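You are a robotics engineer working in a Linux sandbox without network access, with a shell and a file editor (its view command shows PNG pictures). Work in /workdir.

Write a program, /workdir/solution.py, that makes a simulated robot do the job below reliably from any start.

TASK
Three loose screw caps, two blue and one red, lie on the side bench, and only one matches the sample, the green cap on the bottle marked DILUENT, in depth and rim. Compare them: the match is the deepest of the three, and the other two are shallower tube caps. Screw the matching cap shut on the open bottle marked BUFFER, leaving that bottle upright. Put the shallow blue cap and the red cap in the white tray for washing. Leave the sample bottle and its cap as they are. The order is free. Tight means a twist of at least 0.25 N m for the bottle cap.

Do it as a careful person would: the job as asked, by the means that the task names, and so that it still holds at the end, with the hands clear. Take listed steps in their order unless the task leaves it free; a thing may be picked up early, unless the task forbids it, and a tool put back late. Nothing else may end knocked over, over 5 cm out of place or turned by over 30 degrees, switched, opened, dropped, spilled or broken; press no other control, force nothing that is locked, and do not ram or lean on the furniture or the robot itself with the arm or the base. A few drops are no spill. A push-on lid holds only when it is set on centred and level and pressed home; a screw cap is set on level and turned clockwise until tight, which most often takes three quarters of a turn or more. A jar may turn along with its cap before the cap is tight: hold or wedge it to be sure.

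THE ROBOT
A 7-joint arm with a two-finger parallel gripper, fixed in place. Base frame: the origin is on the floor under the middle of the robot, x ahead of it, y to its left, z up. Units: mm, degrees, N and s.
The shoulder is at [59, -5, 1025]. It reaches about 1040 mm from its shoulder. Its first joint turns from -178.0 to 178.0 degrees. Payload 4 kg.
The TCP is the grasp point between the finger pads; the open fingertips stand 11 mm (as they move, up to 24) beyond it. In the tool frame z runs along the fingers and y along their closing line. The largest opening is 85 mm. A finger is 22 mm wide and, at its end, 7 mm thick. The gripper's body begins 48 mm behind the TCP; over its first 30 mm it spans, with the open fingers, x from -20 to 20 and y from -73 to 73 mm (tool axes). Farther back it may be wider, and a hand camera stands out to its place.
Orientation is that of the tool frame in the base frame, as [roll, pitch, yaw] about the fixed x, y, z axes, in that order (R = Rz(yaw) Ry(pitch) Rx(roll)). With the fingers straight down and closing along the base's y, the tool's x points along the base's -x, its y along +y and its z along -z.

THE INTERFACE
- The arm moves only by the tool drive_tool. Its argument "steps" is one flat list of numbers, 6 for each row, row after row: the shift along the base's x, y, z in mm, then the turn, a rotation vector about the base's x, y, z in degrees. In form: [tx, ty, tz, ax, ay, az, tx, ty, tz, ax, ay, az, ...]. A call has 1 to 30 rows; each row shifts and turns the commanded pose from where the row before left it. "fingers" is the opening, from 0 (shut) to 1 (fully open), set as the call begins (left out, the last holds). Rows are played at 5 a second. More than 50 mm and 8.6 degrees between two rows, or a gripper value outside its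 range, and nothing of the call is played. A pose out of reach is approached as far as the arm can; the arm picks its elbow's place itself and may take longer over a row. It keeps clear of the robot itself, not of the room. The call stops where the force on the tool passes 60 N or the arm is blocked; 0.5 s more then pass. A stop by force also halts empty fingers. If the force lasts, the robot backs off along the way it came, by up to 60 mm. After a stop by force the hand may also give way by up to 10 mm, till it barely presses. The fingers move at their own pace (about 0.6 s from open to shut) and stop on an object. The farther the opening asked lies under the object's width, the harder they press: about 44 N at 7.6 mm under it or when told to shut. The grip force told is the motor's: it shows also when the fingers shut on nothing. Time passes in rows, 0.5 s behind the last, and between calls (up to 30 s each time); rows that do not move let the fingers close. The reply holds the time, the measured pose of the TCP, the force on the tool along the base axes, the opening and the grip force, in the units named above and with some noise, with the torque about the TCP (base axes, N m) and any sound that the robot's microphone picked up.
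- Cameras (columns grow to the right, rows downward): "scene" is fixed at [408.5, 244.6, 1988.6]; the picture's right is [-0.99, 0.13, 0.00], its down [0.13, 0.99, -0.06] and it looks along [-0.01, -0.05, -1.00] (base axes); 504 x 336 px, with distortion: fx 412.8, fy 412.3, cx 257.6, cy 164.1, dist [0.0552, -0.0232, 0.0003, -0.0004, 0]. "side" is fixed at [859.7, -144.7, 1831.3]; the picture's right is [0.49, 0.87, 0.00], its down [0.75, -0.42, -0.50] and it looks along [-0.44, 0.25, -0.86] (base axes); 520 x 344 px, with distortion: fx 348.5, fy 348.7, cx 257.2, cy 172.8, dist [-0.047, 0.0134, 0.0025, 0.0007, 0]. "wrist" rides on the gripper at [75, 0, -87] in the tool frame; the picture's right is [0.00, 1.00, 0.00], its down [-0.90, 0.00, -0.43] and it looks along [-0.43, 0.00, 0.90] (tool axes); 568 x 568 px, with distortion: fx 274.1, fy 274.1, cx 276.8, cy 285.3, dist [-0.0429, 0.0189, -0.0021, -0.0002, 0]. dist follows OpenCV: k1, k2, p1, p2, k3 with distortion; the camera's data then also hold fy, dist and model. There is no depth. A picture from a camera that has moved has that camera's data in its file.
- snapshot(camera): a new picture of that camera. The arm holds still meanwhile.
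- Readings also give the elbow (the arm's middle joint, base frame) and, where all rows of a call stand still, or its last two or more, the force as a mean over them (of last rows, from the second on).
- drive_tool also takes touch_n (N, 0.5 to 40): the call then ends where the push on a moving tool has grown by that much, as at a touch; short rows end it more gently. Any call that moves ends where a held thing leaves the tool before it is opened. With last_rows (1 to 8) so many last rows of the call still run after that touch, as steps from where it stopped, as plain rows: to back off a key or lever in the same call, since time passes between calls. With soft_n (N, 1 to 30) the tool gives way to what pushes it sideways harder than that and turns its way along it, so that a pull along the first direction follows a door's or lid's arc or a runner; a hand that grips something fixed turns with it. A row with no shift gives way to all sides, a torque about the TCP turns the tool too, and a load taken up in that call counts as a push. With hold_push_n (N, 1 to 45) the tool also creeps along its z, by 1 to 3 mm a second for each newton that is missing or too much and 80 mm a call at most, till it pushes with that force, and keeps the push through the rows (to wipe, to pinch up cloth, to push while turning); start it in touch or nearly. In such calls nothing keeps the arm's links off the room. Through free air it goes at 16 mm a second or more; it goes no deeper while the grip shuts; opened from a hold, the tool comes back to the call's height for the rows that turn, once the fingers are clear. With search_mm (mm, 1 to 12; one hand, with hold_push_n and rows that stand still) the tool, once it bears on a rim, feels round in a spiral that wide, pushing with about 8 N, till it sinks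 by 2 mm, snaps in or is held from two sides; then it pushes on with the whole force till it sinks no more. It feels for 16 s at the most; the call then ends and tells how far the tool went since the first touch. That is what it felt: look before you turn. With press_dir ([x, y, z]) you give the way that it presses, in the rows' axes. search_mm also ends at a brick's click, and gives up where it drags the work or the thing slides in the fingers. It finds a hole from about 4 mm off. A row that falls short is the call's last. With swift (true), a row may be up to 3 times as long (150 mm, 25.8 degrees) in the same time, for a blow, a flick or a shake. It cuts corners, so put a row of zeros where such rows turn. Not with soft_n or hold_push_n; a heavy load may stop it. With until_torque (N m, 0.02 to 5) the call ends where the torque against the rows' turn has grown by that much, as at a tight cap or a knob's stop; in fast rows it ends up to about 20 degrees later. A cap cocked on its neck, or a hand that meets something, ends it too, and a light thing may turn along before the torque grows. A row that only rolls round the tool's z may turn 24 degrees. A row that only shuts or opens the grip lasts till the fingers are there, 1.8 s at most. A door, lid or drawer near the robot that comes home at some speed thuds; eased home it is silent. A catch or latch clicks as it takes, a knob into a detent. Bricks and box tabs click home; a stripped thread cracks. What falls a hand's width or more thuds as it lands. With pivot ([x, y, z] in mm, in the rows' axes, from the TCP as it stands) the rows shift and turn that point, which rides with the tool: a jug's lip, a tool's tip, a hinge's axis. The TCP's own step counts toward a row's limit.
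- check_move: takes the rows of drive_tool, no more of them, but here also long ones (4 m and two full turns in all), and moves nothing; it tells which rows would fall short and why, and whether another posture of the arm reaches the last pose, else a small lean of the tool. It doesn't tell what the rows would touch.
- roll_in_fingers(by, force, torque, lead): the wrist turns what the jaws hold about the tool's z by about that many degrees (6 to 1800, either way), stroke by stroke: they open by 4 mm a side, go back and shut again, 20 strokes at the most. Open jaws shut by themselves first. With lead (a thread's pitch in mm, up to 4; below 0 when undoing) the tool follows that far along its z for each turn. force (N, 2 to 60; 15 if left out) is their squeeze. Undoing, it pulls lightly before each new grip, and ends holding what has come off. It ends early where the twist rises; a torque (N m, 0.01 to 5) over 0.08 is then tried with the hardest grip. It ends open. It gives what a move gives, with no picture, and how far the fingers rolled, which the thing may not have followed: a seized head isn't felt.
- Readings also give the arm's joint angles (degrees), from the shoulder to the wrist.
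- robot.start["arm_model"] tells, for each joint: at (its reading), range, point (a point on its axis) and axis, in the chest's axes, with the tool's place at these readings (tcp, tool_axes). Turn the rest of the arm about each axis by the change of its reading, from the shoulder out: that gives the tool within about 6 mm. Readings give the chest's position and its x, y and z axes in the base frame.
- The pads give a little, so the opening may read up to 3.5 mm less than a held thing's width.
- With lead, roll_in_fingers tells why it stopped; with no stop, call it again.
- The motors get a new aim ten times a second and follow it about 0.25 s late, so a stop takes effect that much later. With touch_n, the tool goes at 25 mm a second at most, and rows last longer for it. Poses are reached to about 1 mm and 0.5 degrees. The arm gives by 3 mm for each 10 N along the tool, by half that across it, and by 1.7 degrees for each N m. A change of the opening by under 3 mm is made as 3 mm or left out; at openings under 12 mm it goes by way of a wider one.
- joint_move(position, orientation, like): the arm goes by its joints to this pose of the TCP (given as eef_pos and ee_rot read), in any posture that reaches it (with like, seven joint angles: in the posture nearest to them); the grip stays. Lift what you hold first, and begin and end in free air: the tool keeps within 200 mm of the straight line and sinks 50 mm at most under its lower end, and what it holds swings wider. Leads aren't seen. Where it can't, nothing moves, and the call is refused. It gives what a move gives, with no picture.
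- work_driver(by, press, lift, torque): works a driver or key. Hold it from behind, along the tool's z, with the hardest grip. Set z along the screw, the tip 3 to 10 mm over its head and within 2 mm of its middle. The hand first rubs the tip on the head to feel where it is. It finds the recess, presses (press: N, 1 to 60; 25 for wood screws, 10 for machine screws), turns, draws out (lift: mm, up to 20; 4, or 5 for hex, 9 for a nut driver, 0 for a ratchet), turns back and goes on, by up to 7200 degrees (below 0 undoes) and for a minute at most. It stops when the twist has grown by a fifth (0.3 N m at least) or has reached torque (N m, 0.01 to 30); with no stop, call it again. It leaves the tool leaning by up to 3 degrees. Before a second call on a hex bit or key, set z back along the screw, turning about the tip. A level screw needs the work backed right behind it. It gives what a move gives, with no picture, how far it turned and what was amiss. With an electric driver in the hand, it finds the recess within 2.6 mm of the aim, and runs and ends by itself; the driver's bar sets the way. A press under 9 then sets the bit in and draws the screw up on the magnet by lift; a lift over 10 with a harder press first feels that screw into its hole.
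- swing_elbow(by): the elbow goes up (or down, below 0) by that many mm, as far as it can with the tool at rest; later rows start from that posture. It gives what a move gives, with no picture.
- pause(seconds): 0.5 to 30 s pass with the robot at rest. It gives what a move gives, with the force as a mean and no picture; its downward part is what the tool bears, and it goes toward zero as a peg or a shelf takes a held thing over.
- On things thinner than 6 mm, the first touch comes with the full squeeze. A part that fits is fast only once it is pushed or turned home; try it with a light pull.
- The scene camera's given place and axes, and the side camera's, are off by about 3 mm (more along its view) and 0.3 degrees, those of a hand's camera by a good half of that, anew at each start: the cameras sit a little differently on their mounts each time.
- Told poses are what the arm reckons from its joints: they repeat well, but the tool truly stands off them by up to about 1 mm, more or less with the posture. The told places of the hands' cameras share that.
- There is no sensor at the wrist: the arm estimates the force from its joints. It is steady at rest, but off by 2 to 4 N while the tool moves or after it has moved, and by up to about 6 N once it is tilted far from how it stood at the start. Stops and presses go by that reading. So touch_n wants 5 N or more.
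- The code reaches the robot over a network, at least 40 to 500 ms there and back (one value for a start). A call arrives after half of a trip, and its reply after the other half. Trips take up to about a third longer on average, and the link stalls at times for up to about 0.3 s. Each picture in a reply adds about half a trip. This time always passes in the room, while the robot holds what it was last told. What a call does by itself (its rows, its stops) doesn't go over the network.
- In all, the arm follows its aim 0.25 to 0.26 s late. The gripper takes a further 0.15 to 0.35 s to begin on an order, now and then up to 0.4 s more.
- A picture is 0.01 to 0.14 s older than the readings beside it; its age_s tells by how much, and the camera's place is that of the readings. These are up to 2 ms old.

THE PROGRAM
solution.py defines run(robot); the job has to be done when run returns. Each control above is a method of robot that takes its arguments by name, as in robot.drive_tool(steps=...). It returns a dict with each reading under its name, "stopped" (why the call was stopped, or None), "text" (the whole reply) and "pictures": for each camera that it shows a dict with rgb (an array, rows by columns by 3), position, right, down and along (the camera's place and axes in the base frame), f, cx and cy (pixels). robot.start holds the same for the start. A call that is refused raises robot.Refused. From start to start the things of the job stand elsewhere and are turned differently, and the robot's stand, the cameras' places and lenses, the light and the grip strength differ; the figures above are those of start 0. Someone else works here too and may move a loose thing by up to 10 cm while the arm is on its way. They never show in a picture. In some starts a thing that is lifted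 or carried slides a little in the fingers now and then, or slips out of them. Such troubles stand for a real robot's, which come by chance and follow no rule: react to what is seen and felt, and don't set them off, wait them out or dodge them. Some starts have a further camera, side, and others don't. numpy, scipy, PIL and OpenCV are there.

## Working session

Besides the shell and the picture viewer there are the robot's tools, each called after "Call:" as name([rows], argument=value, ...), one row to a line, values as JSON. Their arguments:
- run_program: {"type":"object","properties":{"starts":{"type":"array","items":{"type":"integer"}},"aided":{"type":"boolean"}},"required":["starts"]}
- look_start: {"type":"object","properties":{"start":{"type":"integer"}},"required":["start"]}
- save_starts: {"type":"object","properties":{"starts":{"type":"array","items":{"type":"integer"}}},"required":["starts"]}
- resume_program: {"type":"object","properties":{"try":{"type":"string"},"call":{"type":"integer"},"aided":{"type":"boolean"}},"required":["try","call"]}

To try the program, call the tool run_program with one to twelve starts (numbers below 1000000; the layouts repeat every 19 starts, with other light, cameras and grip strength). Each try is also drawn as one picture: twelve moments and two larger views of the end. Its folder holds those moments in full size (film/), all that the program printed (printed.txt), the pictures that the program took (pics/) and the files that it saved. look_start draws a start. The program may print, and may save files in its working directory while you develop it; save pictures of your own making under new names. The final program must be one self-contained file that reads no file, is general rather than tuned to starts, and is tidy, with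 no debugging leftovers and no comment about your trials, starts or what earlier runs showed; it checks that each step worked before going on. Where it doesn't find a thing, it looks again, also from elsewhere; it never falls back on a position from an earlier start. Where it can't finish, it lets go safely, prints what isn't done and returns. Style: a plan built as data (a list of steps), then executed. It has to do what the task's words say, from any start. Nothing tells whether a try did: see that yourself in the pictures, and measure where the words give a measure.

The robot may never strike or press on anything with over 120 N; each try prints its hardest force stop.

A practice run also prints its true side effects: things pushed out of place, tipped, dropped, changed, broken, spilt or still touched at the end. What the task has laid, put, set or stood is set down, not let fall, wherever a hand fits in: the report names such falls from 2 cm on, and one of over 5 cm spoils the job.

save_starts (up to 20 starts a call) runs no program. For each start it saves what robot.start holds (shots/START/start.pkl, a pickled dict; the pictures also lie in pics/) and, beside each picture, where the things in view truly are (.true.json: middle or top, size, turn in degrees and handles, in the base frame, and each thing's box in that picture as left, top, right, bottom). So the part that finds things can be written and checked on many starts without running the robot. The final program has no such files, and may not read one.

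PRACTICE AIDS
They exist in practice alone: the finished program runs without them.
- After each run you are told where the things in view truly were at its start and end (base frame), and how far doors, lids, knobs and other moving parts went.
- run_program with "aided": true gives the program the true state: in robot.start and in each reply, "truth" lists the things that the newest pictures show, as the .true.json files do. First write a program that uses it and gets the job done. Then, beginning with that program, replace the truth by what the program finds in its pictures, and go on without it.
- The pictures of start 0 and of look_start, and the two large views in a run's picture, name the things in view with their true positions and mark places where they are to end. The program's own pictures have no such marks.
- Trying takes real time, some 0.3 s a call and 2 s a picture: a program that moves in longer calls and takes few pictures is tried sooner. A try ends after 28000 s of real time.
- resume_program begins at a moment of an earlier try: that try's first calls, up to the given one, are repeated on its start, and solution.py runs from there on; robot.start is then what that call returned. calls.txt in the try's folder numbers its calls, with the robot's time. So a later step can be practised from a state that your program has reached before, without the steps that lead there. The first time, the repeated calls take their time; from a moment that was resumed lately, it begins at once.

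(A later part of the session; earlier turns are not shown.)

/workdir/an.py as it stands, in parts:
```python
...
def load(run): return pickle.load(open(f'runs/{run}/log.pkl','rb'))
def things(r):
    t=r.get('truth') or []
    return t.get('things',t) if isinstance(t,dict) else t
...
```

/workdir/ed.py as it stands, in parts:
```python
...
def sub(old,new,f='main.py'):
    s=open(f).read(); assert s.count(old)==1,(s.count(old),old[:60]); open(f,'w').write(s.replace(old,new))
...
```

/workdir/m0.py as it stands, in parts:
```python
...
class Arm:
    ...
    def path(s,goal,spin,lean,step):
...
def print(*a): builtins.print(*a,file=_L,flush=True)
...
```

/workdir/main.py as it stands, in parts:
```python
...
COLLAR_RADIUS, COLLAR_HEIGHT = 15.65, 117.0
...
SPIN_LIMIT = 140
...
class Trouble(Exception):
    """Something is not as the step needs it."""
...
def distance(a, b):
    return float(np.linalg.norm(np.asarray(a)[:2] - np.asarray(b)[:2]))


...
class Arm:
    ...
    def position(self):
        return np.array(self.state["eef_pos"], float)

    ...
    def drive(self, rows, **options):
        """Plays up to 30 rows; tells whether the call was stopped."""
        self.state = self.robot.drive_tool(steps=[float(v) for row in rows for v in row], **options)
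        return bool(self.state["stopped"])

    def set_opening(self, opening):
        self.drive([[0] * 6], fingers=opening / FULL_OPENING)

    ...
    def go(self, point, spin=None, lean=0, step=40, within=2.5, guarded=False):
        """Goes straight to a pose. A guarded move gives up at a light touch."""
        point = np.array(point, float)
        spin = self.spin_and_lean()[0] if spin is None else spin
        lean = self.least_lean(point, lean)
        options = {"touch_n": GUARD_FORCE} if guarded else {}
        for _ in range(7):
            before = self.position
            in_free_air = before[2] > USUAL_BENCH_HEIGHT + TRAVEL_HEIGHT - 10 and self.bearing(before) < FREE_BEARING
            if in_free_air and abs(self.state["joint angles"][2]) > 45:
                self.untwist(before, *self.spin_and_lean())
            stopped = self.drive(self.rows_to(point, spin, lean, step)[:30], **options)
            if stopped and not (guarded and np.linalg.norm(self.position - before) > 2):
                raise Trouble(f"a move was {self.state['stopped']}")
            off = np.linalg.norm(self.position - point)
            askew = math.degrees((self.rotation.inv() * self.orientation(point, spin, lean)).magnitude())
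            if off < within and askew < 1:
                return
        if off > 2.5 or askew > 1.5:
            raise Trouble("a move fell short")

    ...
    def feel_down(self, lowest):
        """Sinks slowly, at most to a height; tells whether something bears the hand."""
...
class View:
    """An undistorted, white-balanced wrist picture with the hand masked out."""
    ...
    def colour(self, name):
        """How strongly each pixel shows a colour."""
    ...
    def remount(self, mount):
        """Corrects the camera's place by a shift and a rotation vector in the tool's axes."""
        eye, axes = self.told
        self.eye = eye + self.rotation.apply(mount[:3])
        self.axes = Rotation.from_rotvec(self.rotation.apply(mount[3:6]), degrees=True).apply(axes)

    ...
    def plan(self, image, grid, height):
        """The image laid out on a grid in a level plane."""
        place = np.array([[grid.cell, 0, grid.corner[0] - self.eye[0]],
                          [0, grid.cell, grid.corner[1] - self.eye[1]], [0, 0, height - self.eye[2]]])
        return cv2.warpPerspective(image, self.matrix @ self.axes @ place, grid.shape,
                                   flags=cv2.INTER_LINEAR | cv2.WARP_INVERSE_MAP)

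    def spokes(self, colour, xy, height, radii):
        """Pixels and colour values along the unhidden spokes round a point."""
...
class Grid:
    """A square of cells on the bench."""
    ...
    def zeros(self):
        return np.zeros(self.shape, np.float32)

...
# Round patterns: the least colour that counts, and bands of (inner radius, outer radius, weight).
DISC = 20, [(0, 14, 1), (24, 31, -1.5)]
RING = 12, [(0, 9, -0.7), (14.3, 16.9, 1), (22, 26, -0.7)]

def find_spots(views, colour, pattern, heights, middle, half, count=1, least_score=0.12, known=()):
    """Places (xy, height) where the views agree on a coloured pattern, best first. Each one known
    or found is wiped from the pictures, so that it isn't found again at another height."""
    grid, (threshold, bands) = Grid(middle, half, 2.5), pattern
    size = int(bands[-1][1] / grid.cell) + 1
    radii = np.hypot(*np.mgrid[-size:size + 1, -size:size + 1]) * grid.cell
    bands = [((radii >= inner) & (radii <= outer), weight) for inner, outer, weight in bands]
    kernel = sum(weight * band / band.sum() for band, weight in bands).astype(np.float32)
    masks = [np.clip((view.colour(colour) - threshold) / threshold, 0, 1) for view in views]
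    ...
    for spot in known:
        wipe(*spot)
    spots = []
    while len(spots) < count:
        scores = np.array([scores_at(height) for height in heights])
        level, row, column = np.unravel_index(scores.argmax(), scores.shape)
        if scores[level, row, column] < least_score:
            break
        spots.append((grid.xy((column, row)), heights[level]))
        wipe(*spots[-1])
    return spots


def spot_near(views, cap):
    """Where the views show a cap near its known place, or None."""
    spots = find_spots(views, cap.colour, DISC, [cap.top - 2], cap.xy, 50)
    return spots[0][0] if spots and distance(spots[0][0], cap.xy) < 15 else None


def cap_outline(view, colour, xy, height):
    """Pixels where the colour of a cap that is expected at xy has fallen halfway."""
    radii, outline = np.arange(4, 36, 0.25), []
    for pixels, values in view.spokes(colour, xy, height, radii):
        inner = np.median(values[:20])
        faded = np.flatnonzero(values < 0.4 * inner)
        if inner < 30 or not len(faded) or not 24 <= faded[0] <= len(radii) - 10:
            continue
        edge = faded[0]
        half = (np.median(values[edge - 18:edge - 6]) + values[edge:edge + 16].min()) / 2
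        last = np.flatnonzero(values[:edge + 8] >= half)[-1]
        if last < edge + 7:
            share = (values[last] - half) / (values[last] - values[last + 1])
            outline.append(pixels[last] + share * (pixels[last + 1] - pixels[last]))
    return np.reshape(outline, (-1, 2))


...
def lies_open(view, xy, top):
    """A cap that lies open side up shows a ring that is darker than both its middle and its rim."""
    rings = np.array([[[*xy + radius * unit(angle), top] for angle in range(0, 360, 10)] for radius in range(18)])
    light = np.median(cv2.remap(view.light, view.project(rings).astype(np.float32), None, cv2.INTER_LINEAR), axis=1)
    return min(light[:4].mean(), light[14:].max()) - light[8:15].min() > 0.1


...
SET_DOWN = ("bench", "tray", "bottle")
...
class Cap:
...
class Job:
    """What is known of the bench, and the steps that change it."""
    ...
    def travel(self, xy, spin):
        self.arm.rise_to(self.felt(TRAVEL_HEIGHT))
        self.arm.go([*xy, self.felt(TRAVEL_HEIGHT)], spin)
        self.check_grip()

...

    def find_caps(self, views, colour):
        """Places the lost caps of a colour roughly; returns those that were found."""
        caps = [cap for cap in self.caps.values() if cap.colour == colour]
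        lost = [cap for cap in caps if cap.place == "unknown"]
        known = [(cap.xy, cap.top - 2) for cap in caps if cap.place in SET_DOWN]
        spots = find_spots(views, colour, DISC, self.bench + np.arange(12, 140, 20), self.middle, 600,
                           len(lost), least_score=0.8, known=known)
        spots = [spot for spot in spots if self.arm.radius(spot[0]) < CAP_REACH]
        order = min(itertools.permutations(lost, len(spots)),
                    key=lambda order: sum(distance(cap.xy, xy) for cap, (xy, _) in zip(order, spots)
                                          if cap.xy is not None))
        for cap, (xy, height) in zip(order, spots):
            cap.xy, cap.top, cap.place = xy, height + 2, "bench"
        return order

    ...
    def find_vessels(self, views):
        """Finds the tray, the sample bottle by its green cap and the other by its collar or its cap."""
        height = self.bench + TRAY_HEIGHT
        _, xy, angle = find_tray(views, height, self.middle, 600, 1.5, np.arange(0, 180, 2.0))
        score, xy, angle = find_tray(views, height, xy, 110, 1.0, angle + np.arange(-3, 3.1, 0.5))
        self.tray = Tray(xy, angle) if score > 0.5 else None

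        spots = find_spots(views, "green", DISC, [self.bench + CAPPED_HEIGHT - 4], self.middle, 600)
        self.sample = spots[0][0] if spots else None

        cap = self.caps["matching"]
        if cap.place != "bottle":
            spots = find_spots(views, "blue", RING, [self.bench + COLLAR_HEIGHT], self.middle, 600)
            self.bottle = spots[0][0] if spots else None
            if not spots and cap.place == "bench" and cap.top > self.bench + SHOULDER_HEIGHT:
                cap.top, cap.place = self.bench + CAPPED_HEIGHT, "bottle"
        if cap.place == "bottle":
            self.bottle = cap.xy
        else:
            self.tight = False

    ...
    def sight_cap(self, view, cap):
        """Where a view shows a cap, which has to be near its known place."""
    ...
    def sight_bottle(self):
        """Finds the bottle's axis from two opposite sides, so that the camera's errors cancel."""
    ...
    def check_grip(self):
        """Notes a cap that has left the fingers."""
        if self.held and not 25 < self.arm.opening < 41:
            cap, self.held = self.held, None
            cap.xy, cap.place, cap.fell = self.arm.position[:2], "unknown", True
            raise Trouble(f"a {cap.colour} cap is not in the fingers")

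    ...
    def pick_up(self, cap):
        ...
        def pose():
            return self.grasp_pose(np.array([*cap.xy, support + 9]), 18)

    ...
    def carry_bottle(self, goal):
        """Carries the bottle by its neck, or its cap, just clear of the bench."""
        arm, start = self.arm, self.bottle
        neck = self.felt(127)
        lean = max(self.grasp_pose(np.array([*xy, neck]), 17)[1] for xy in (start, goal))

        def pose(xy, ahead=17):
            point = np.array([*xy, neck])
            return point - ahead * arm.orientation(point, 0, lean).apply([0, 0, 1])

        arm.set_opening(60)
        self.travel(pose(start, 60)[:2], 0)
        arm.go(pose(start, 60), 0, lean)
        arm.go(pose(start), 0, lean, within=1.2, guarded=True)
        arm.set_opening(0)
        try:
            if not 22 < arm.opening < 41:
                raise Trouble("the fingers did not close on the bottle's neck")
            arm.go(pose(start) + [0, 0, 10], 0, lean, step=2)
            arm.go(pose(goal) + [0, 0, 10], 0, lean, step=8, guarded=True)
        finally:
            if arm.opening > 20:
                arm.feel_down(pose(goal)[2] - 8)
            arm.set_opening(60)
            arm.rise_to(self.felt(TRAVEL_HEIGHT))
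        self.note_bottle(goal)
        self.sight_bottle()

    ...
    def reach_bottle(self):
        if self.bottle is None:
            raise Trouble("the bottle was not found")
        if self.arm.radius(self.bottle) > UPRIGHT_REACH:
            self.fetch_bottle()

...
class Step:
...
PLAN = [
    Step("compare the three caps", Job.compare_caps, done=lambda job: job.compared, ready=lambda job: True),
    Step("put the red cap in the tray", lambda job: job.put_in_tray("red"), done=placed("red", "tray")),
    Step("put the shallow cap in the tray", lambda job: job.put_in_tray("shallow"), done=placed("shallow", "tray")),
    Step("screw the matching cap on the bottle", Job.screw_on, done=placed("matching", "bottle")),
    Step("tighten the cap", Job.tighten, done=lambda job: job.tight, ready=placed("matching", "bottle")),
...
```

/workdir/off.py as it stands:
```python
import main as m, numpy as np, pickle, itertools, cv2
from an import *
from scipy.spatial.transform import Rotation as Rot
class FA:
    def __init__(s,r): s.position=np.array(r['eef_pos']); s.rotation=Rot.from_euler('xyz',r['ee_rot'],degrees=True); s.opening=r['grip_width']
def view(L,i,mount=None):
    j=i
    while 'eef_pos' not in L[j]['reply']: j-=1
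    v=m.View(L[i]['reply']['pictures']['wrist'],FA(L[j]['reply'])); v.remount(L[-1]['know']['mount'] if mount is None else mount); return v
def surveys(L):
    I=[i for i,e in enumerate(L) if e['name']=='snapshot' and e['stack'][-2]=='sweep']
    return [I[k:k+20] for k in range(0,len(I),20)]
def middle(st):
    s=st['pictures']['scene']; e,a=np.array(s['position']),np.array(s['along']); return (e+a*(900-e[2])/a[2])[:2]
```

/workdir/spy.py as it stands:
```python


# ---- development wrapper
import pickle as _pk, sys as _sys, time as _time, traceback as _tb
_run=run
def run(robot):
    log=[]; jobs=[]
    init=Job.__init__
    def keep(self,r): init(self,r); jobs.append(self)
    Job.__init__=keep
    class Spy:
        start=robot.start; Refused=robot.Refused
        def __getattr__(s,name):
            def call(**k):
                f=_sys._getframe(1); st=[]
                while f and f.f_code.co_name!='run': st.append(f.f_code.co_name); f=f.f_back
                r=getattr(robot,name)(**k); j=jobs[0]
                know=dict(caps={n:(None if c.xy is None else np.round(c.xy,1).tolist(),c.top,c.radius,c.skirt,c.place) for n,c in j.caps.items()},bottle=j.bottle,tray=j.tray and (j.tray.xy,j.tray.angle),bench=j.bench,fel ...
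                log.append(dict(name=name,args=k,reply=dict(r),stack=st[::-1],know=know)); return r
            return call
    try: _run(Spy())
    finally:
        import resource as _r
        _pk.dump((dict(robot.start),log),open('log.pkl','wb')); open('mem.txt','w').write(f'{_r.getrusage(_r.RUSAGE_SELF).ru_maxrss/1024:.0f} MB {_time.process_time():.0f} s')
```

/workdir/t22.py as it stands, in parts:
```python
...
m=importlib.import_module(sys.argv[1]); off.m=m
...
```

```bash
cd /workdir && python3 an.py 040_start64 438 457 | cut -c1-260; python3 - <<'E'
from an import *
s,L=load('040_start64')
for i in range(443,456):
    print(i,L[i]['args'].get('fingers'),L[i]['reply']['text'][:420].replace('\n',' | '))
E
```

```text
438 recover>survey>sweep>look 
439 bottle>sight_bottle>look_from_side>travel>go>untwist [535.8, -256.2, 1235.6] [179.9, -23.7, -28.4] F[0.9, 0.6, 0.1] Mz-0.15 w52.1 
440 return_bottle>sight_bottle>look_from_side>travel>go [375.8, 372.4, 1085.8] [-179.8, -0.2, -40.5] F[-0.5, 0.7, -1.0] Mz-0.2 w52.1 
441 return_bottle>sight_bottle>look_from_side>look B[410.0, 338.0, 966.0] y126.0 t0 C[454.0, 148.0, 908.0] t180 rel 210.0
442 return_bottle>sight_bottle>look_from_side>travel>go [445.5, 302.6, 1085.3] [180.0, -0.2, 128.3] F[0.6, 0.6, -0.5] Mz0.08 w52.1 
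443 return_bottle>sight_bottle>look_from_side>look B[410.0, 338.0, 966.0] y126.0 t0 C[454.0, 148.0, 908.0] t180 rel 210.0
444 return_bottle>carry_bottle>set_opening [445.2, 302.9, 1084.5] [-179.9, -0.1, 128.2] F[0.4, 0.2, -0.4] Mz0.13 w59.9 
445 return_bottle>carry_bottle>travel>go>untwist [445.1, 302.7, 1084.8] [180.0, 0.2, 128.3] F[0.5, 0.1, -0.5] Mz0.05 w59.9 
446 return_bottle>carry_bottle>travel>go [408.4, 336.9, 1085.0] [-180.0, 0.0, 43.9] F[0.8, 0.3, 0.1] Mz-0.14 w59.9 
447 return_bottle>carry_bottle>go [408.7, 336.5, 1086.1] [-179.9, -1.1, 44.0] F[1.2, 0.4, 0.0] Mz-0.1 w59.9 
448 return_bottle>carry_bottle>go [409.5, 337.0, 1043.9] [-179.9, -1.0, 44.0] F[0.4, 1.2, -0.7] Mz0.21 w59.9 
449 return_bottle>carry_bottle>set_opening [409.5, 337.0, 1043.8] [180.0, -1.1, 44.0] F[0.3, 1.3, -0.7] Mz0.21 w28.8 
450 return_bottle>carry_bottle>go [410.2, 337.0, 1055.5] [-179.8, -1.2, 44.0] F[-0.2, 1.3, 1.6] Mz0.05 w29.1 
451 return_bottle>carry_bottle>go [410.1, 338.6, 1057.7] [179.8, -1.2, 44.1] F[0.3, 0.1, -1.0] Mz0.02 w0.0 STOP
452 return_bottle>carry_bottle>go [516.2, 430.5, 1054.7] [179.8, -1.1, 43.2] F[-1.1, 0.4, 0.1] Mz-0.11 w0.0 
453 return_bottle>carry_bottle>set_opening [516.5, 430.3, 1054.2] [179.8, -1.1, 43.1] F[-0.9, 0.3, -0.5] Mz-0.07 w60.8 
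454 return_bottle>carry_bottle>rise_to>go [516.9, 430.6, 1084.7] [-179.8, -1.2, 43.1] F[-0.9, 0.9, -1.3] Mz-0.07 w60.8 
455 e>carry_bottle>sight_bottle>look_from_side>travel>go [481.1, 466.5, 1085.0] [-179.1, 0.2, -42.0] F[0.9, 0.6, -0.4] Mz-0.01 w60.8 
456 bottle>carry_bottle>sight_bottle>look_from_side>look B[412.0, 339.0, 966.0] y125.0 t0 C[454.0, 148.0, 908.0] t180 rel 211.0
457 recover>survey>sweep>rise_to>go [481.6, 466.7, 1234.4] [-160.0, 0.0, -41.9] F[0.5, 0.6, -2.4] Mz-0.04 w60.8 
443 None taken
444 0.7058823529411765 time_s: 937.3 | eef_pos: [445.2, 302.9, 1084.5] | ee_rot: [-179.9, -0.1, 128.2] | ft_force: [0.4, 0.2, -0.4] | mean force: [0.69, 0.59, -0.48] | moment: [-0.04, -0.02, 0.13] | grip_width: 59.9 | gripper_force: 0.0 | joint angles: [7.2, 36.8, -63.7, 66.1, 32.5, 94.7, 65.6] | elbow: [307.1, 22.0, 1365.0] | joints allow a turn about the tool's z of: [270.0, -130.0] | chest position: [0.0, -0.0, 1024.8] | chest axes: [[1.0, 0.0, 0.0], [0.0, 1.0
445 None time_s: 941.4 | eef_pos: [445.1, 302.7, 1084.8] | ee_rot: [180.0, 0.2, 128.3] | ft_force: [0.5, 0.1, -0.5] | moment: [0.09, 0.02, 0.05] | grip_width: 59.9 | gripper_force: 0.0 | joint angles: [38.5, 24.7, 0.6, 67.7, 0.0, 87.7, 90.4] | elbow: [200.8, 105.0, 1406.9] | chest position: [0.0, -0.0, 1024.8] | chest axes: [[1.0, 0.0, 0.0], [0.0, 1.0, 0.0], [0.0, 0.0, 1.0]]
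446 None time_s: 944.9 | eef_pos: [408.4, 336.9, 1085.0] | ee_rot: [-180.0, 0.0, 43.9] | ft_force: [0.8, 0.3, 0.1] | moment: [0.1, 0.09, -0.14] | grip_width: 59.9 | gripper_force: 0.1 | joint angles: [54.2, 24.0, 17.1, 69.3, -6.9, 87.6, 5.6] | elbow: [166.1, 137.1, 1408.0] | joints allow a turn about the tool's z of: [220.0, -220.0] | chest position: [0.0, -0.0, 1024.8] | chest axes: [[1.0, 0.0, 0.0], [0.0, 1.0, 0.0], [0.0, 0.0, 1.0]]
447 None time_s: 946.2 | eef_pos: [408.7, 336.5, 1086.1] | ee_rot: [-179.9, -1.1, 44.0] | ft_force: [1.2, 0.4, 0.0] | moment: [0.05, 0.28, -0.1] | grip_width: 59.9 | gripper_force: 0.0 | joint angles: [54.2, 23.2, 17.0, 70.4, -6.8, 86.3, 5.8] | elbow: [162.0, 132.1, 1410.9] | joints allow a turn about the tool's z of: [220.0, -180.0] | chest position: [0.0, -0.0, 1024.8] | chest axes: [[1.0, 0.0, 0.0], [0.0, 1.0, 0.0], [0.0, 0.0, 1.0]]
448 None time_s: 948.9 | eef_pos: [409.5, 337.0, 1043.9] | ee_rot: [-179.9, -1.0, 44.0] | ft_force: [0.4, 1.2, -0.7] | moment: [0.08, 0.09, 0.21] | grip_width: 59.9 | gripper_force: 0.2 | joint angles: [54.1, 24.0, 16.3, 76.9, -6.9, 79.0, 6.0] | elbow: [166.1, 137.0, 1407.9] | joints allow a turn about the tool's z of: [220.0, -220.0] | chest position: [0.0, -0.0, 1024.8] | chest axes: [[1.0, 0.0, 0.0], [0.0, 1.0, 0.0], [0.0, 0.0, 1.0]]
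449 0.0 time_s: 951.3 | eef_pos: [409.5, 337.0, 1043.8] | ee_rot: [180.0, -1.1, 44.0] | ft_force: [0.3, 1.3, -0.7] | mean force: [0.33, 1.31, -0.69] | moment: [0.07, 0.08, 0.21] | grip_width: 28.8 | gripper_force: 25.6 | joint angles: [54.2, 24.0, 16.4, 76.9, -6.8, 78.9, 6.0] | elbow: [166.1, 137.0, 1407.9] | joints allow a turn about the tool's z of: [220.0, -220.0] | chest position: [0.0, -0.0, 1024.8] | chest axes: [[1.0, 0.0, 0.0], [0.0, 1.0, 0
450 None time_s: 953.4 | eef_pos: [410.2, 337.0, 1055.5] | ee_rot: [-179.8, -1.2, 44.0] | ft_force: [-0.2, 1.3, 1.6] | moment: [0.0, -0.11, 0.05] | grip_width: 29.1 | gripper_force: 0.4 | joint angles: [53.9, 23.7, 16.3, 75.1, -6.9, 80.9, 6.0] | elbow: [164.9, 135.0, 1408.9] | joints allow a turn about the tool's z of: [220.0, -220.0] | chest position: [0.0, 0.1, 1024.8] | chest axes: [[1.0, 0.0, 0.0], [0.0, 1.0, -0.0001], [0.0, 0.0001, 1.0]]
451 None time_s: 954.9 | eef_pos: [410.1, 338.6, 1057.7] | ee_rot: [179.8, -1.2, 44.1] | ft_force: [0.3, 0.1, -1.0] | moment: [0.04, -0.03, 0.02] | grip_width: 0.0 | gripper_force: 21.2 | joint angles: [54.3, 23.8, 16.3, 74.6, -6.4, 81.2, 5.6] | elbow: [165.0, 136.0, 1409.2] | joints allow a turn about the tool's z of: [220.0, -220.0] | chest position: [0.0, -0.0, 1024.8] | chest axes: [[1.0, 0.0, 0.0], [0.0, 1.0, 0.0], [0.0, 0.0, 1.0]] | stopped in
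452 None time_s: 961.5 | eef_pos: [516.2, 430.5, 1054.7] | ee_rot: [179.8, -1.1, 43.2] | ft_force: [-1.1, 0.4, 0.1] | moment: [0.05, -0.14, -0.11] | grip_width: 0.0 | gripper_force: 21.0 | joint angles: [47.3, 47.8, 14.9, 32.1, -11.0, 99.8, 3.9] | elbow: [276.0, 226.1, 1306.0] | joints allow a turn about the tool's z of: [190.0, -180.0] | chest position: [0.0, -0.0, 1024.8] | chest axes: [[1.0, 0.0, 0.0], [0.0, 1.0, 0.0], [0.0, 0.0, 1.0]]
453 0.7058823529411765 time_s: 963.6 | eef_pos: [516.5, 430.3, 1054.2] | ee_rot: [179.8, -1.1, 43.1] | ft_force: [-0.9, 0.3, -0.5] | mean force: [-0.93, 0.33, -0.49] | moment: [0.13, -0.06, -0.07] | grip_width: 60.8 | gripper_force: 0.0 | joint angles: [47.3, 47.9, 14.9, 32.1, -11.0, 99.8, 3.8] | elbow: [276.0, 226.1, 1306.0] | joints allow a turn about the tool's z of: [190.0, -180.0] | chest position: [0.0, -0.0, 1024.8] | chest axes: [[1.0, 0.0, 0.0], [0.0, 1.
454 None time_s: 964.9 | eef_pos: [516.9, 430.6, 1084.7] | ee_rot: [-179.8, -1.2, 43.1] | ft_force: [-0.9, 0.9, -1.3] | moment: [-0.17, -0.21, -0.07] | grip_width: 60.8 | gripper_force: 0.1 | joint angles: [45.8, 50.0, 14.4, 21.8, -11.9, 107.6, 2.8] | elbow: [289.1, 228.0, 1293.9] | joints allow a turn about the tool's z of: [180.0, -180.0] | chest position: [0.0, -0.0, 1024.8] | chest axes: [[1.0, 0.0, 0.0], [0.0, 1.0, 0.0], [0.0, 0.0, 1.0]]
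455 None time_s: 968.6 | eef_pos: [481.1, 466.5, 1085.0] | ee_rot: [-179.1, 0.2, -42.0] | ft_force: [0.9, 0.6, -0.4] | moment: [0.08, 0.2, -0.01] | grip_width: 60.8 | gripper_force: 0.0 | joint angles: [51.5, 51.0, 22.3, 20.1, -18.6, 109.2, -85.6] | elbow: [268.8, 253.1, 1288.1] | joints allow a turn about the tool's z of: [90.0, -260.0] | chest position: [0.0, -0.0, 1024.8] | chest axes: [[1.0, 0.0, 0.0], [0.0, 1.0, 0.0], [0.0, 0.0, 1.0]]
```

```bash
cd /workdir && cat t22.py; cat ed.py; cat > t40.py <<'E'
# dataset: views with an upturned (or upright) loose cap near the picture's centre, with the truth
from off import *
import glob,os,sys
out=[]
for run in sorted(os.listdir('runs')):
    if run[:3] not in sys.argv[1:] or not os.path.exists(f'runs/{run}/log.pkl'): continue
    s,L=load(run)
    if not things(L[0]['reply']): continue
    for i,e in enumerate(L):
        if e['name']!='snapshot' or 'sweep' in e['stack'] or not e['know']['mount'].any(): continue
        for t in things(e['reply']):
            if 'cap' in t['name'] and t['centre'][2]<925 and (t['tilt']>170 or t['tilt']<5):
                j=i
                while 'eef_pos' not in L[j]['reply']: j-=1
                p=np.array(L[j]['reply']['eef_pos'])
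                if np.linalg.norm(p[:2]-t['centre'][:2])<62:
                    out.append(dict(run=run,i=i,pic=e['reply']['pictures']['wrist'],st={k:L[j]['reply'][k] for k in('eef_pos','ee_rot','grip_width')},mount=e['know']['mount'],t=t,bench=e['know']['bench'],caps=e['know']['caps']))
pickle.dump(out,open('capviews.pkl','wb'))
import collections
print(collections.Counter((d['t']['name'],d['t']['tilt']>90) for d in out)); print(out[0]['t'])
print(collections.Counter(d['run'] for d in out if d['t']['tilt']>90))
E
python3 t40.py 030 034 035 037 039 040
```

```text
import sys,glob,importlib
import off
from off import *
m=importlib.import_module(sys.argv[1]); off.m=m
class R: pass
for run in sorted(sum((glob.glob(f'runs/{p}*') for p in sys.argv[2:]),[])):
    run=run[5:]; st,L=load(run); r=R(); r.start=st; job=m.Job(r)
    I=[]
    for i,e in enumerate(L):
        if 'put_in_tray' in e['stack']: break
        if e['name']=='snapshot': I.append(i)
    sw=[i for i in I if 'measure_caps' not in L[i]['stack']]; me=[view(L,i,np.zeros(6)) for i in I if i not in sw]
    V=[view(L,i,np.zeros(6)) for i in sw]
    job.sweep=lambda:V
    job.look_from_side=lambda xy,spin,aside: min((v for v in me if not hasattr(v,'used')),key=lambda v:m.distance(v.position,xy))
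    f=job.look_from_side
    def g(*a):
        v=f(*a); v.used=1; return v
    job.look_from_side=g; job.map_furniture=lambda v:None
    job.survey(); job.compare_caps(); c=job.caps
    T={}
    for i in I:
        for t in things(L[i]['reply']): T[(t['name'],tuple(t['centre']))]=t
    err=lambda xy,n:min(m.distance(xy,k[1]) for k in T if k[0]==n) if xy is not None else -1
    print(run,f"lead {c['matching'].top-c['shallow'].top:.1f} red {c['red'].top-c['shallow'].top:.1f} bench {job.bench:.1f} r",[round(float(x.radius),1) for x in c.values()],'err',np.round([err(c['matching'].xy,'bottle cap'),err(job.bottle,'buffer bottle'),err(job.sample,'diluent bottle'),err(job.tray.xy,'reagent reservoir')],1))
import re
def sub(old,new,f='main.py'):
    s=open(f).read(); assert s.count(old)==1,(s.count(old),old[:60]); open(f,'w').write(s.replace(old,new))
def between(start,end,new,f='main.py'):
    s=open(f).read(); assert s.count(start)==1,(s.count(start),start); i=s.index(start); j=s.index(end,i+len(start)); open(f,'w').write(s[:i]+new+s[j:])
Counter({('tall tube cap', False): 105, ('bottle cap', False): 47, ('bottle cap', True): 22, ('tall tube cap', True): 5})
{'name': 'tall tube cap', 'centre': [629.0, 191.0, 906.0], 'size': [36.0, 36.0, 12.0], 'yaw': -135.0, 'tilt': 0, 'foot_top_z': [900.0, 912.0]}
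Counter({'040_start64': 11, '040_start60': 6, '030_start38': 5, '040_start57': 5})
```

```bash
cd /workdir && cat > t41.py <<'E'
from off import *
import sys
D=pickle.load(open('capviews.pkl','rb'))
ims=[]
for d in D:
    if d['t']['tilt']<90: continue
    v=m.View(d['pic'],FA(d['st'])); v.remount(d['mount']); t=d['t']; top=t['foot_top_z'][1]+d['bench']-900
    g=m.Grid(t['centre'],36,0.6)
    a=v.plan(v.rgb[...,::-1].copy(),g,top); b=v.plan(np.clip(v.colour('blue')*2.5,0,255).astype(np.uint8),g,top)
    ims.append(np.vstack([a,cv2.cvtColor(b,cv2.COLOR_GRAY2BGR)]))
    S=list(v.spokes('blue',np.array(t['centre'][:2]),top,np.arange(0,24,1.5)))
    if S: print(d['run'],d['i'],round(v.position[2]),np.median([s[1] for s in S],axis=0).round().astype(int))
while len(ims)%9: ims.append(ims[0]*0)
cv2.imwrite('v/up.png',np.vstack([np.hstack(ims[k:k+9]) for k in range(0,len(ims),9)]))
E
python3 t41.py
```

```text
030_start38 135 1084 [ 63  62  60  59  56  49  45  39  36  43  60  66  39   2 -15 -19]
030_start38 137 1087 [ 80  80  78  76  73  69  62  57  55  61  79  87  60  17  -8 -16]
030_start38 140 1085 [ 54  54  52  49  44  40  36  31  29  34  52  55  34   7 -13 -14]
030_start38 142 992 [ 51  51  50  48  45  41  36  32  29  32  55  66  43   1 -14 -15]
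030_start38 160 1085 [ 73  72  71  68  65  63  60  56  50  53  65  67  39   3 -10 -12]
040_start57 183 1084 [ 34  34  36  36  35  34  33  30  35  40  51  42  12 -13 -20 -20]
040_start57 185 1085 [ 56  56  54  53  52  50  48  47  47  56  72  69  32  -3 -18 -20]
040_start57 192 1084 [ 26  26  26  26  25  23  21  21  22  28  39  38  14  -5 -14 -15]
040_start57 241 1085 [ 50  49  48  46  44  42  40  38  39  46  62  56  19  -8 -18 -20]
040_start57 243 993 [ 40  39  37  36  35  33  32  30  31  40  63  58  27  -8 -17 -20]
040_start60 182 1083 [ 37  37  36  35  33  32  29  29  33  39  47  45  14 -13 -17 -17]
040_start60 184 1086 [ 51  50  49  49  48  47  44  42  44  52  64  58  19  -5 -14 -18]
040_start60 191 1085 [ 37  38  38  37  35  34  32  30  32  37  47  45  19  -6 -13 -14]
040_start60 193 992 [ 32  32  32  30  28  27  24  25  27  30  45  51  18  -3  -9 -10]
040_start60 242 1084 [ 32  35  35  34  34  32  31  29  30  36  48  48  21  -6 -11 -13]
040_start60 244 993 [ 34  35  35  33  31  28  27  28  29  32  51  59  24  -5 -11 -11]
040_start64 198 1086 [ 34  33  32  31  29  27  26  25  26  35  48  41  16  -7 -16 -17]
040_start64 241 1085 [ 34  35  34  32  30  28  26  25  26  34  48  42  18  -6 -15 -17]
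040_start64 243 1085 [ 46  45  44  43  42  40  38  38  37  45  54  50  13 -12 -18 -19]
040_start64 250 1085 [ 29  28  27  27  25  24  23  23  24  29  39  34  16  -3 -10 -12]
040_start64 299 1086 [ 29  29  28  26  26  24  23  23  25  31  41  35  15  -5 -10 -12]
040_start64 347 1085 [ 26  27  27  26  25  23  22  20  23  29  38  33  16  -3 -10 -12]
040_start64 397 1084 [ 28  26  27  27  27  24  22  23  24  31  43  36  14  -5 -10 -13]
040_start64 585 1085 [ 32  32  32  32  30  27  25  25  26  33  44  40  18  -8 -14 -15]
040_start64 633 1083 [ 26  26  26  25  24  23  22  21  23  29  40  33  13  -4 -10 -12]
040_start64 682 1084 [ 28  28  26  27  24  23  23  22  23  29  38  32  15  -3  -9 -11]
040_start64 732 1086 [ 28  28  27  26  25  23  22  22  23  30  38  34  14  -4 -10 -12]
```

View /workdir/v/up.png

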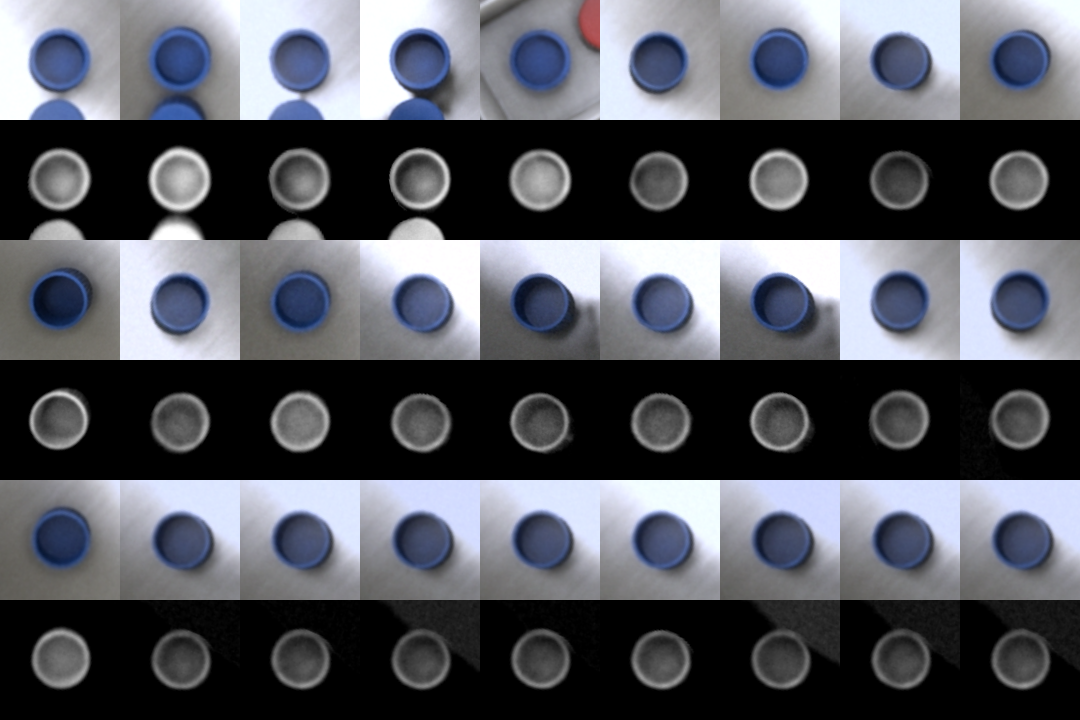

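```bash
cd /workdir && cat > t42.py <<'E'
from off import *
import sys
D=pickle.load(open('capviews.pkl','rb'))
R=[]
for d in D:
    v=m.View(d['pic'],FA(d['st'])); v.remount(d['mount']); t=d['t']; top=t['foot_top_z'][1]+d['bench']-900
    xy=np.array(t['centre'][:2])
    best=None
    for col in('blue','red'):
        S=list(v.spokes(col,xy,top,np.arange(4,9,.5)))
        if len(S)>25:
            val=np.median([s[1] for s in S])
            if best is None or val>best[0]: best=(val,col)
    if best is None: continue
    val,col=best
    row=[t['tilt']>90,col=='red',val]
    for thr in (10,12,14,16,20):
        ok=0
        for ls in (0.5,0.4,0.3,0.2,0.12):
            s=m.find_spots([v],col,(thr,m.DISC[1]),[top-2],xy+[3,-2],50,least_score=ls)
            if s and m.distance(s[0][0],xy)<6: ok=ls;break
        row.append(ok)
    R.append(row)
R=np.array(R,float)
for up in(0,1):
  for red in(0,1):
    r=R[(R[:,0]==up)&(R[:,1]==red)]
    if len(r): print('up',up,'red',red,len(r),'colour',np.percentile(r[:,2],[0,5,50]).round(),[dict(zip(*[a.tolist() for a in np.unique(r[:,k],return_counts=True)])) for k in range(3,8)])
E
python3 t42.py
```

```text
up 0 red 0 94 colour [64. 69. 83.] [{0.4: 4, 0.5: 90}, {0.4: 4, 0.5: 90}, {0.4: 4, 0.5: 90}, {0.4: 4, 0.5: 90}, {0.4: 4, 0.5: 90}]
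up 0 red 1 58 colour [60. 64. 77.] [{0.5: 58}, {0.5: 58}, {0.5: 58}, {0.5: 58}, {0.5: 58}]
up 1 red 0 27 colour [24. 25. 33.] [{0.0: 1, 0.3: 2, 0.4: 9, 0.5: 15}, {0.0: 1, 0.3: 2, 0.4: 14, 0.5: 10}, {0.2: 1, 0.3: 8, 0.4: 12, 0.5: 6}, {0.12: 4, 0.2: 4, 0.3: 7, 0.4: 7, 0.5: 5}, {0.0: 10, 0.12: 3, 0.2: 6, 0.3: 1, 0.4: 4, 0.5: 3}]
```

```bash
cd /workdir && cat > t43.py <<'E'
from off import *
import sys,glob,re
src=open('main.py').read()
a=src.index('def find_spots'); b=src.index('def spot_near')
code=src[a:b].replace("spots.append((grid.xy((column, row)), heights[level]))","spots.append((grid.xy((column, row)), heights[level])); SC.append(round(float(scores[level,row,column]),1))")
m.SC=[]; exec(code,m.__dict__)
for run in sorted(sum((glob.glob(f'runs/{p}*') for p in sys.argv[1:]),[])):
    run=run[5:]; st,L=load(run); S=surveys(L)
    for k in ([0] if run[:3] not in('040',) else [1,2]):
        V=[view(L,i,np.zeros(6) if k==0 else None) for i in S[k]]; out=f'{run} {k}'
        for thr in (20,14):
            for col,n in(('blue',3),('red',2),('green',2)):
                m.SC.clear(); sp=m.find_spots(V,col,(thr,m.DISC[1]),900+np.arange(12,140,20) if col!='green' else [1032],middle(st),600,n,least_score=-1)
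                out+=f' {col[0]}{m.SC}'
            out+=' |'
        print(out,flush=True)
E
nproc; (python3 t43.py 034 > o1.txt & python3 t43.py 035 040 > o2.txt & python3 t43.py 036 > o3.txt & python3 t43.py 038 > o4.txt; wait); cat o?.txt
```

```text
2
034_start65 0 b[5.7, 4.6, 0.6] r[5.8, 0.0] g[2.4, 0.0] | b[5.7, 4.5, 0.8] r[5.7, 0.0] g[2.2, 0.0] |
034_start68 0 b[5.2, 4.0, 1.0] r[5.2, 0.0] g[1.4, 0.0] | b[5.1, 4.2, 1.3] r[5.2, 0.0] g[1.3, 0.0] |
034_start71 0 b[4.2, 3.9, 1.2] r[4.2, 0.0] g[2.2, 0.0] | b[4.2, 3.9, 1.6] r[4.2, 0.0] g[2.1, 0.0] |
034_start74 0 b[4.8, 4.2, 1.0] r[4.6, 0.0] g[3.4, 0.0] | b[4.8, 4.2, 1.3] r[4.6, 0.0] g[3.3, 0.0] |
035_start18 0 b[6.6, 5.2, 1.0] r[6.8, 0.0] g[3.2, 0.0] | b[6.5, 5.2, 1.3] r[6.7, 0.0] g[3.2, 0.0] |
035_start37 0 b[6.6, 5.7, 0.7] r[7.8, 0.0] g[2.7, 0.0] | b[6.6, 5.7, 0.9] r[7.7, 0.0] g[2.7, 0.0] |
035_start68 0 b[6.0, 4.6, 1.0] r[6.2, 0.0] g[1.8, 0.0] | b[5.9, 4.6, 1.3] r[6.1, 0.0] g[1.4, 0.0] |
035_start75 0 b[6.4, 5.2, 1.1] r[6.7, 0.0] g[3.3, 0.0] | b[6.2, 5.2, 1.3] r[6.7, 0.0] g[3.0, 0.0] |
040_start57 1 b[3.9, 3.1, 1.0] r[3.1, 0.0] g[3.4, 0.0] | b[4.1, 3.1, 1.2] r[3.1, 0.0] g[3.5, 0.0] |
040_start57 2 b[2.6, 2.0, 0.6] r[2.6, 0.0] g[2.4, 0.0] | b[2.9, 2.6, 0.8] r[2.6, 0.0] g[2.5, 0.0] |
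040_start60 1 b[3.1, 3.0, 0.8] r[3.6, 0.0] g[1.2, 0.0] | b[4.1, 3.1, 0.3] r[3.6, 0.0] g[2.4, 0.0] |
040_start60 2 b[2.6, 2.4, 0.7] r[3.1, 0.0] g[0.6, 0.0] | b[3.7, 2.6, 0.2] r[3.1, 0.0] g[1.0, 0.0] |
040_start64 1 b[2.1, 2.0, 1.0] r[2.6, 0.0] g[2.0, 0.0] | b[3.1, 2.1, 1.3] r[2.7, 0.0] g[2.2, 0.0] |
040_start64 2 b[2.4, 1.2, 0.8] r[2.5, 0.0] g[1.7, 0.0] | b[2.5, 2.3, 1.2] r[2.5, 0.0] g[1.8, 0.0] |
036_start57 0 b[5.2, 4.5, 0.9] r[6.1, 0.0] g[3.9, 0.0] | b[5.1, 4.5, 1.1] r[6.1, 0.0] g[3.9, 0.0] |
036_start59 0 b[5.2, 4.7, 0.8] r[4.7, 0.0] g[3.5, 0.0] | b[5.2, 4.7, 0.9] r[4.6, 0.0] g[3.9, 0.0] |
036_start60 0 b[6.3, 4.5, 0.8] r[6.3, 0.0] g[1.0, 0.0] | b[6.3, 4.5, 0.2] r[6.2, 0.0] g[2.6, 0.0] |
036_start61 0 b[6.2, 5.2, 0.7] r[6.2, 0.0] g[0.4, 0.0] | b[6.1, 5.1, 0.9] r[6.1, 0.0] g[0.3, 0.0] |
036_start62 0 b[6.7, 5.8, 0.3] r[6.2, 0.0] g[2.4, 0.0] | b[6.6, 5.7, 0.4] r[6.2, 0.0] g[2.3, 0.0] |
036_start64 0 b[5.2, 5.0, 0.8] r[5.7, 0.0] g[2.2, 0.0] | b[5.2, 4.9, 1.1] r[5.7, 0.0] g[2.2, 0.0] |
038_start58 0 b[5.7, 5.0, 0.8] r[6.1, 0.0] g[3.9, 0.0] | b[5.7, 5.0, 1.2] r[6.0, 0.0] g[4.2, 0.0] |
038_start63 0 b[6.2, 5.2, 0.5] r[6.7, 0.0] g[0.4, 0.0] | b[6.1, 5.2, 0.6] r[6.6, 0.0] g[0.3, 0.0] |
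038_start66 0 b[5.2, 4.7, 1.0] r[4.7, 0.0] g[3.3, 0.0] | b[5.2, 4.7, 1.3] r[4.7, 0.0] g[3.6, 0.0] |
038_start67 0 b[5.2, 3.6, 1.0] r[5.8, 0.0] g[4.3, 0.0] | b[5.2, 3.6, 1.4] r[5.8, 0.0] g[4.7, 0.0] |
038_start69 0 b[5.2, 5.1, 1.4] r[5.5, 0.0] g[2.2, 0.0] | b[5.2, 5.1, 1.8] r[5.5, 0.0] g[2.1, 0.0] |
038_start70 0 b[5.2, 5.1, 1.0] r[5.7, 0.0] g[1.8, 0.0] | b[5.2, 5.2, 1.2] r[5.6, 0.0] g[1.6, 0.0] |
038_start72 0 b[5.2, 4.3, 1.0] r[4.9, 0.0] g[3.7, 0.0] | b[5.2, 4.3, 1.2] r[4.9, 0.0] g[3.9, 0.0] |
038_start73 0 b[5.2, 4.7, 1.0] r[6.2, 0.0] g[2.0, 0.0] | b[5.2, 4.7, 1.2] r[6.2, 0.0] g[2.1, 0.0] |
```

```bash
cd /workdir && cp main.py main_v5.py && python3 - <<'E'
from ed import *
sub("DISC = 20,","DISC = 14,")
sub("if inner < 30 or","if inner < 18 or")
sub('''        known = [(cap.xy, cap.top - 2) for cap in caps if cap.place in SET_DOWN]
''','''        known = [(cap.xy, cap.top - 2) for cap in caps if cap.place in SET_DOWN]
        if lost and colour == "blue":
            known += self.find_collar(views)
''')
sub('''    def find_caps(self, views, colour):
''','''    def find_collar(self, views):
        return find_spots(views, "blue", RING, [self.bench + COLLAR_HEIGHT], self.middle, 600)

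    def find_caps(self, views, colour):
''')
sub('''            spots = find_spots(views, "blue", RING, [self.bench + COLLAR_HEIGHT], self.middle, 600)
            self.bottle =''','''            spots = self.find_collar(views)
            self.bottle =''')
sub('''            before = self.position
            in_free_air''','''            before, opening = self.position, self.opening
            in_free_air''')
sub('''            if stopped and not (guarded and np.linalg.norm(self.position - before) > 2):
''','''            if opening - self.opening > 8:
                raise Trouble("what was held has left the fingers")
            if stopped and not (guarded and np.linalg.norm(self.position - before) > 2):
''')
sub('''                arm.feel_down(pose(goal)[2] - 8)
            arm.set_opening(60)
''','''                arm.feel_down(pose(goal)[2] - 8)
                arm.set_opening(60)
''')
E
cat > t44.py <<'E'
from off import *
import sys
D=pickle.load(open('capviews.pkl','rb'))
R=[]
for d in D:
    v=m.View(d['pic'],FA(d['st'])); v.remount(d['mount']); t=d['t']; top=t['foot_top_z'][1]+d['bench']-900
    xy=np.array(t['centre'][:2])
    n,c=min(((n,c) for n,c in d['caps'].items() if c[0]),key=lambda k:m.distance(k[1][0],xy))
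    if m.distance(c[0],xy)>12 or c[4]=='hand': continue
    cap=m.Cap('red' if n=='red' else 'blue',xy+[3,-4],top,c[2],c[3])
    try: got=m.Job.sight_cap(None,v,cap); R.append((t['tilt']>90,m.distance(got,xy),m.lies_open(v,got,top)))
    except m.Trouble as e: print('fail',d['run'],d['i'],t)
R=np.array(R,float)
for up in(0,1): r=R[R[:,0]==up]; print(up,len(r),np.percentile(r[:,1],[50,90,100]).round(2),r[:,2].mean())
E
python3 t44.py; sed -i 's/"reagent reservoir"/"reagent reservoir"/' t22.py; python3 t22.py main 034 035 > o1.txt & python3 t22.py main_v5 034 035 > o2.txt; wait; cat o1.txt o2.txt
```

```text
0 152 [0.97 1.64 2.35] 0.0
1 27 [0.91 1.45 1.7 ] 1.0
034_start65 lead 3.4 red 0.3 bench 901.5 r [18.0, 18.2, 17.4] err [1.3 1.7 3.4 2. ]
034_start68 lead 3.9 red 0.5 bench 900.8 r [17.8, 18.0, 17.1] err [ 1.2  2.3 13.5  2.2]
034_start71 lead 3.7 red 0.5 bench 902.0 r [18.0, 18.2, 17.3] err [1.7 1.9 3.  2.1]
034_start74 lead 3.2 red 0.6 bench 901.7 r [17.8, 18.0, 17.3] err [0.8 1.4 3.7 1.1]
035_start18 lead 3.8 red 0.5 bench 900.8 r [18.0, 18.2, 17.3] err [0.3 0.7 4.1 1.2]
035_start37 lead 4.2 red 0.4 bench 899.8 r [18.1, 18.3, 17.4] err [0.5 1.4 3.5 2. ]
035_start68 lead 3.6 red 0.4 bench 900.7 r [17.9, 18.0, 17.2] err [1.3 2.2 5.6 2.2]
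035_start75 lead 3.8 red 0.2 bench 900.3 r [18.0, 18.1, 17.2] err [0.6 1.6 6.3 1. ]
034_start65 lead 3.4 red 0.3 bench 901.5 r [18.0, 18.2, 17.4] err [1.3 1.7 3.1 2. ]
034_start68 lead 3.9 red 0.5 bench 900.5 r [17.8, 18.0, 17.2] err [1.2 2.3 5.6 2.2]
034_start71 lead 3.7 red 0.5 bench 902.0 r [18.0, 18.2, 17.3] err [1.7 1.9 3.  2.1]
034_start74 lead 3.2 red 0.6 bench 901.7 r [17.8, 18.0, 17.3] err [0.8 1.4 1.2 1.1]
035_start18 lead 3.8 red 0.5 bench 900.8 r [18.0, 18.2, 17.3] err [0.3 0.7 1.9 1.2]
035_start37 lead 4.2 red 0.4 bench 899.8 r [18.1, 18.3, 17.4] err [0.5 1.4 1.6 2. ]
035_start68 lead 3.6 red 0.4 bench 900.7 r [17.9, 18.0, 17.2] err [1.3 2.2 5.6 2.2]
035_start75 lead 3.8 red 0.2 bench 900.3 r [18.0, 18.1, 17.2] err [0.6 1.6 6.3 1. ]
```

```bash
cd /workdir && cat > inj_drop.py <<'E'

def _drop(job):
    job.dropped=True; cap=job.caps['matching']; job.reach_bottle(); job.sight_bottle(); start=cap.xy.copy(); job.pick_up(cap)
    rng=np.random.default_rng(int(abs(start.sum()*100)))
    d=rng.choice([48,55,62,100]); u=(start-job.bottle)/distance(start,job.bottle)
    job.travel(job.bottle+d*u,SPIN_LIMIT/2); print('drop at',d,job.arm.position)
    job.arm.drive([[*(3*u),0,0,0,0]]*3,fingers=0.55); job.arm.set_opening(0); job.check_grip()
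PLAN.insert(3,Step('drop',_drop,done=lambda job:hasattr(job,'dropped')))
_to=Job.turn_over
def _to2(self): print('turn over'); _to(self)
Job.turn_over=_to2
E
cat main.py inj_drop.py spy.py > solution.py; df -h . | tail -1; du -sh runs
```

```text
/dev/vda        252G  9.8G   72G  13% /
8.2G	runs
```

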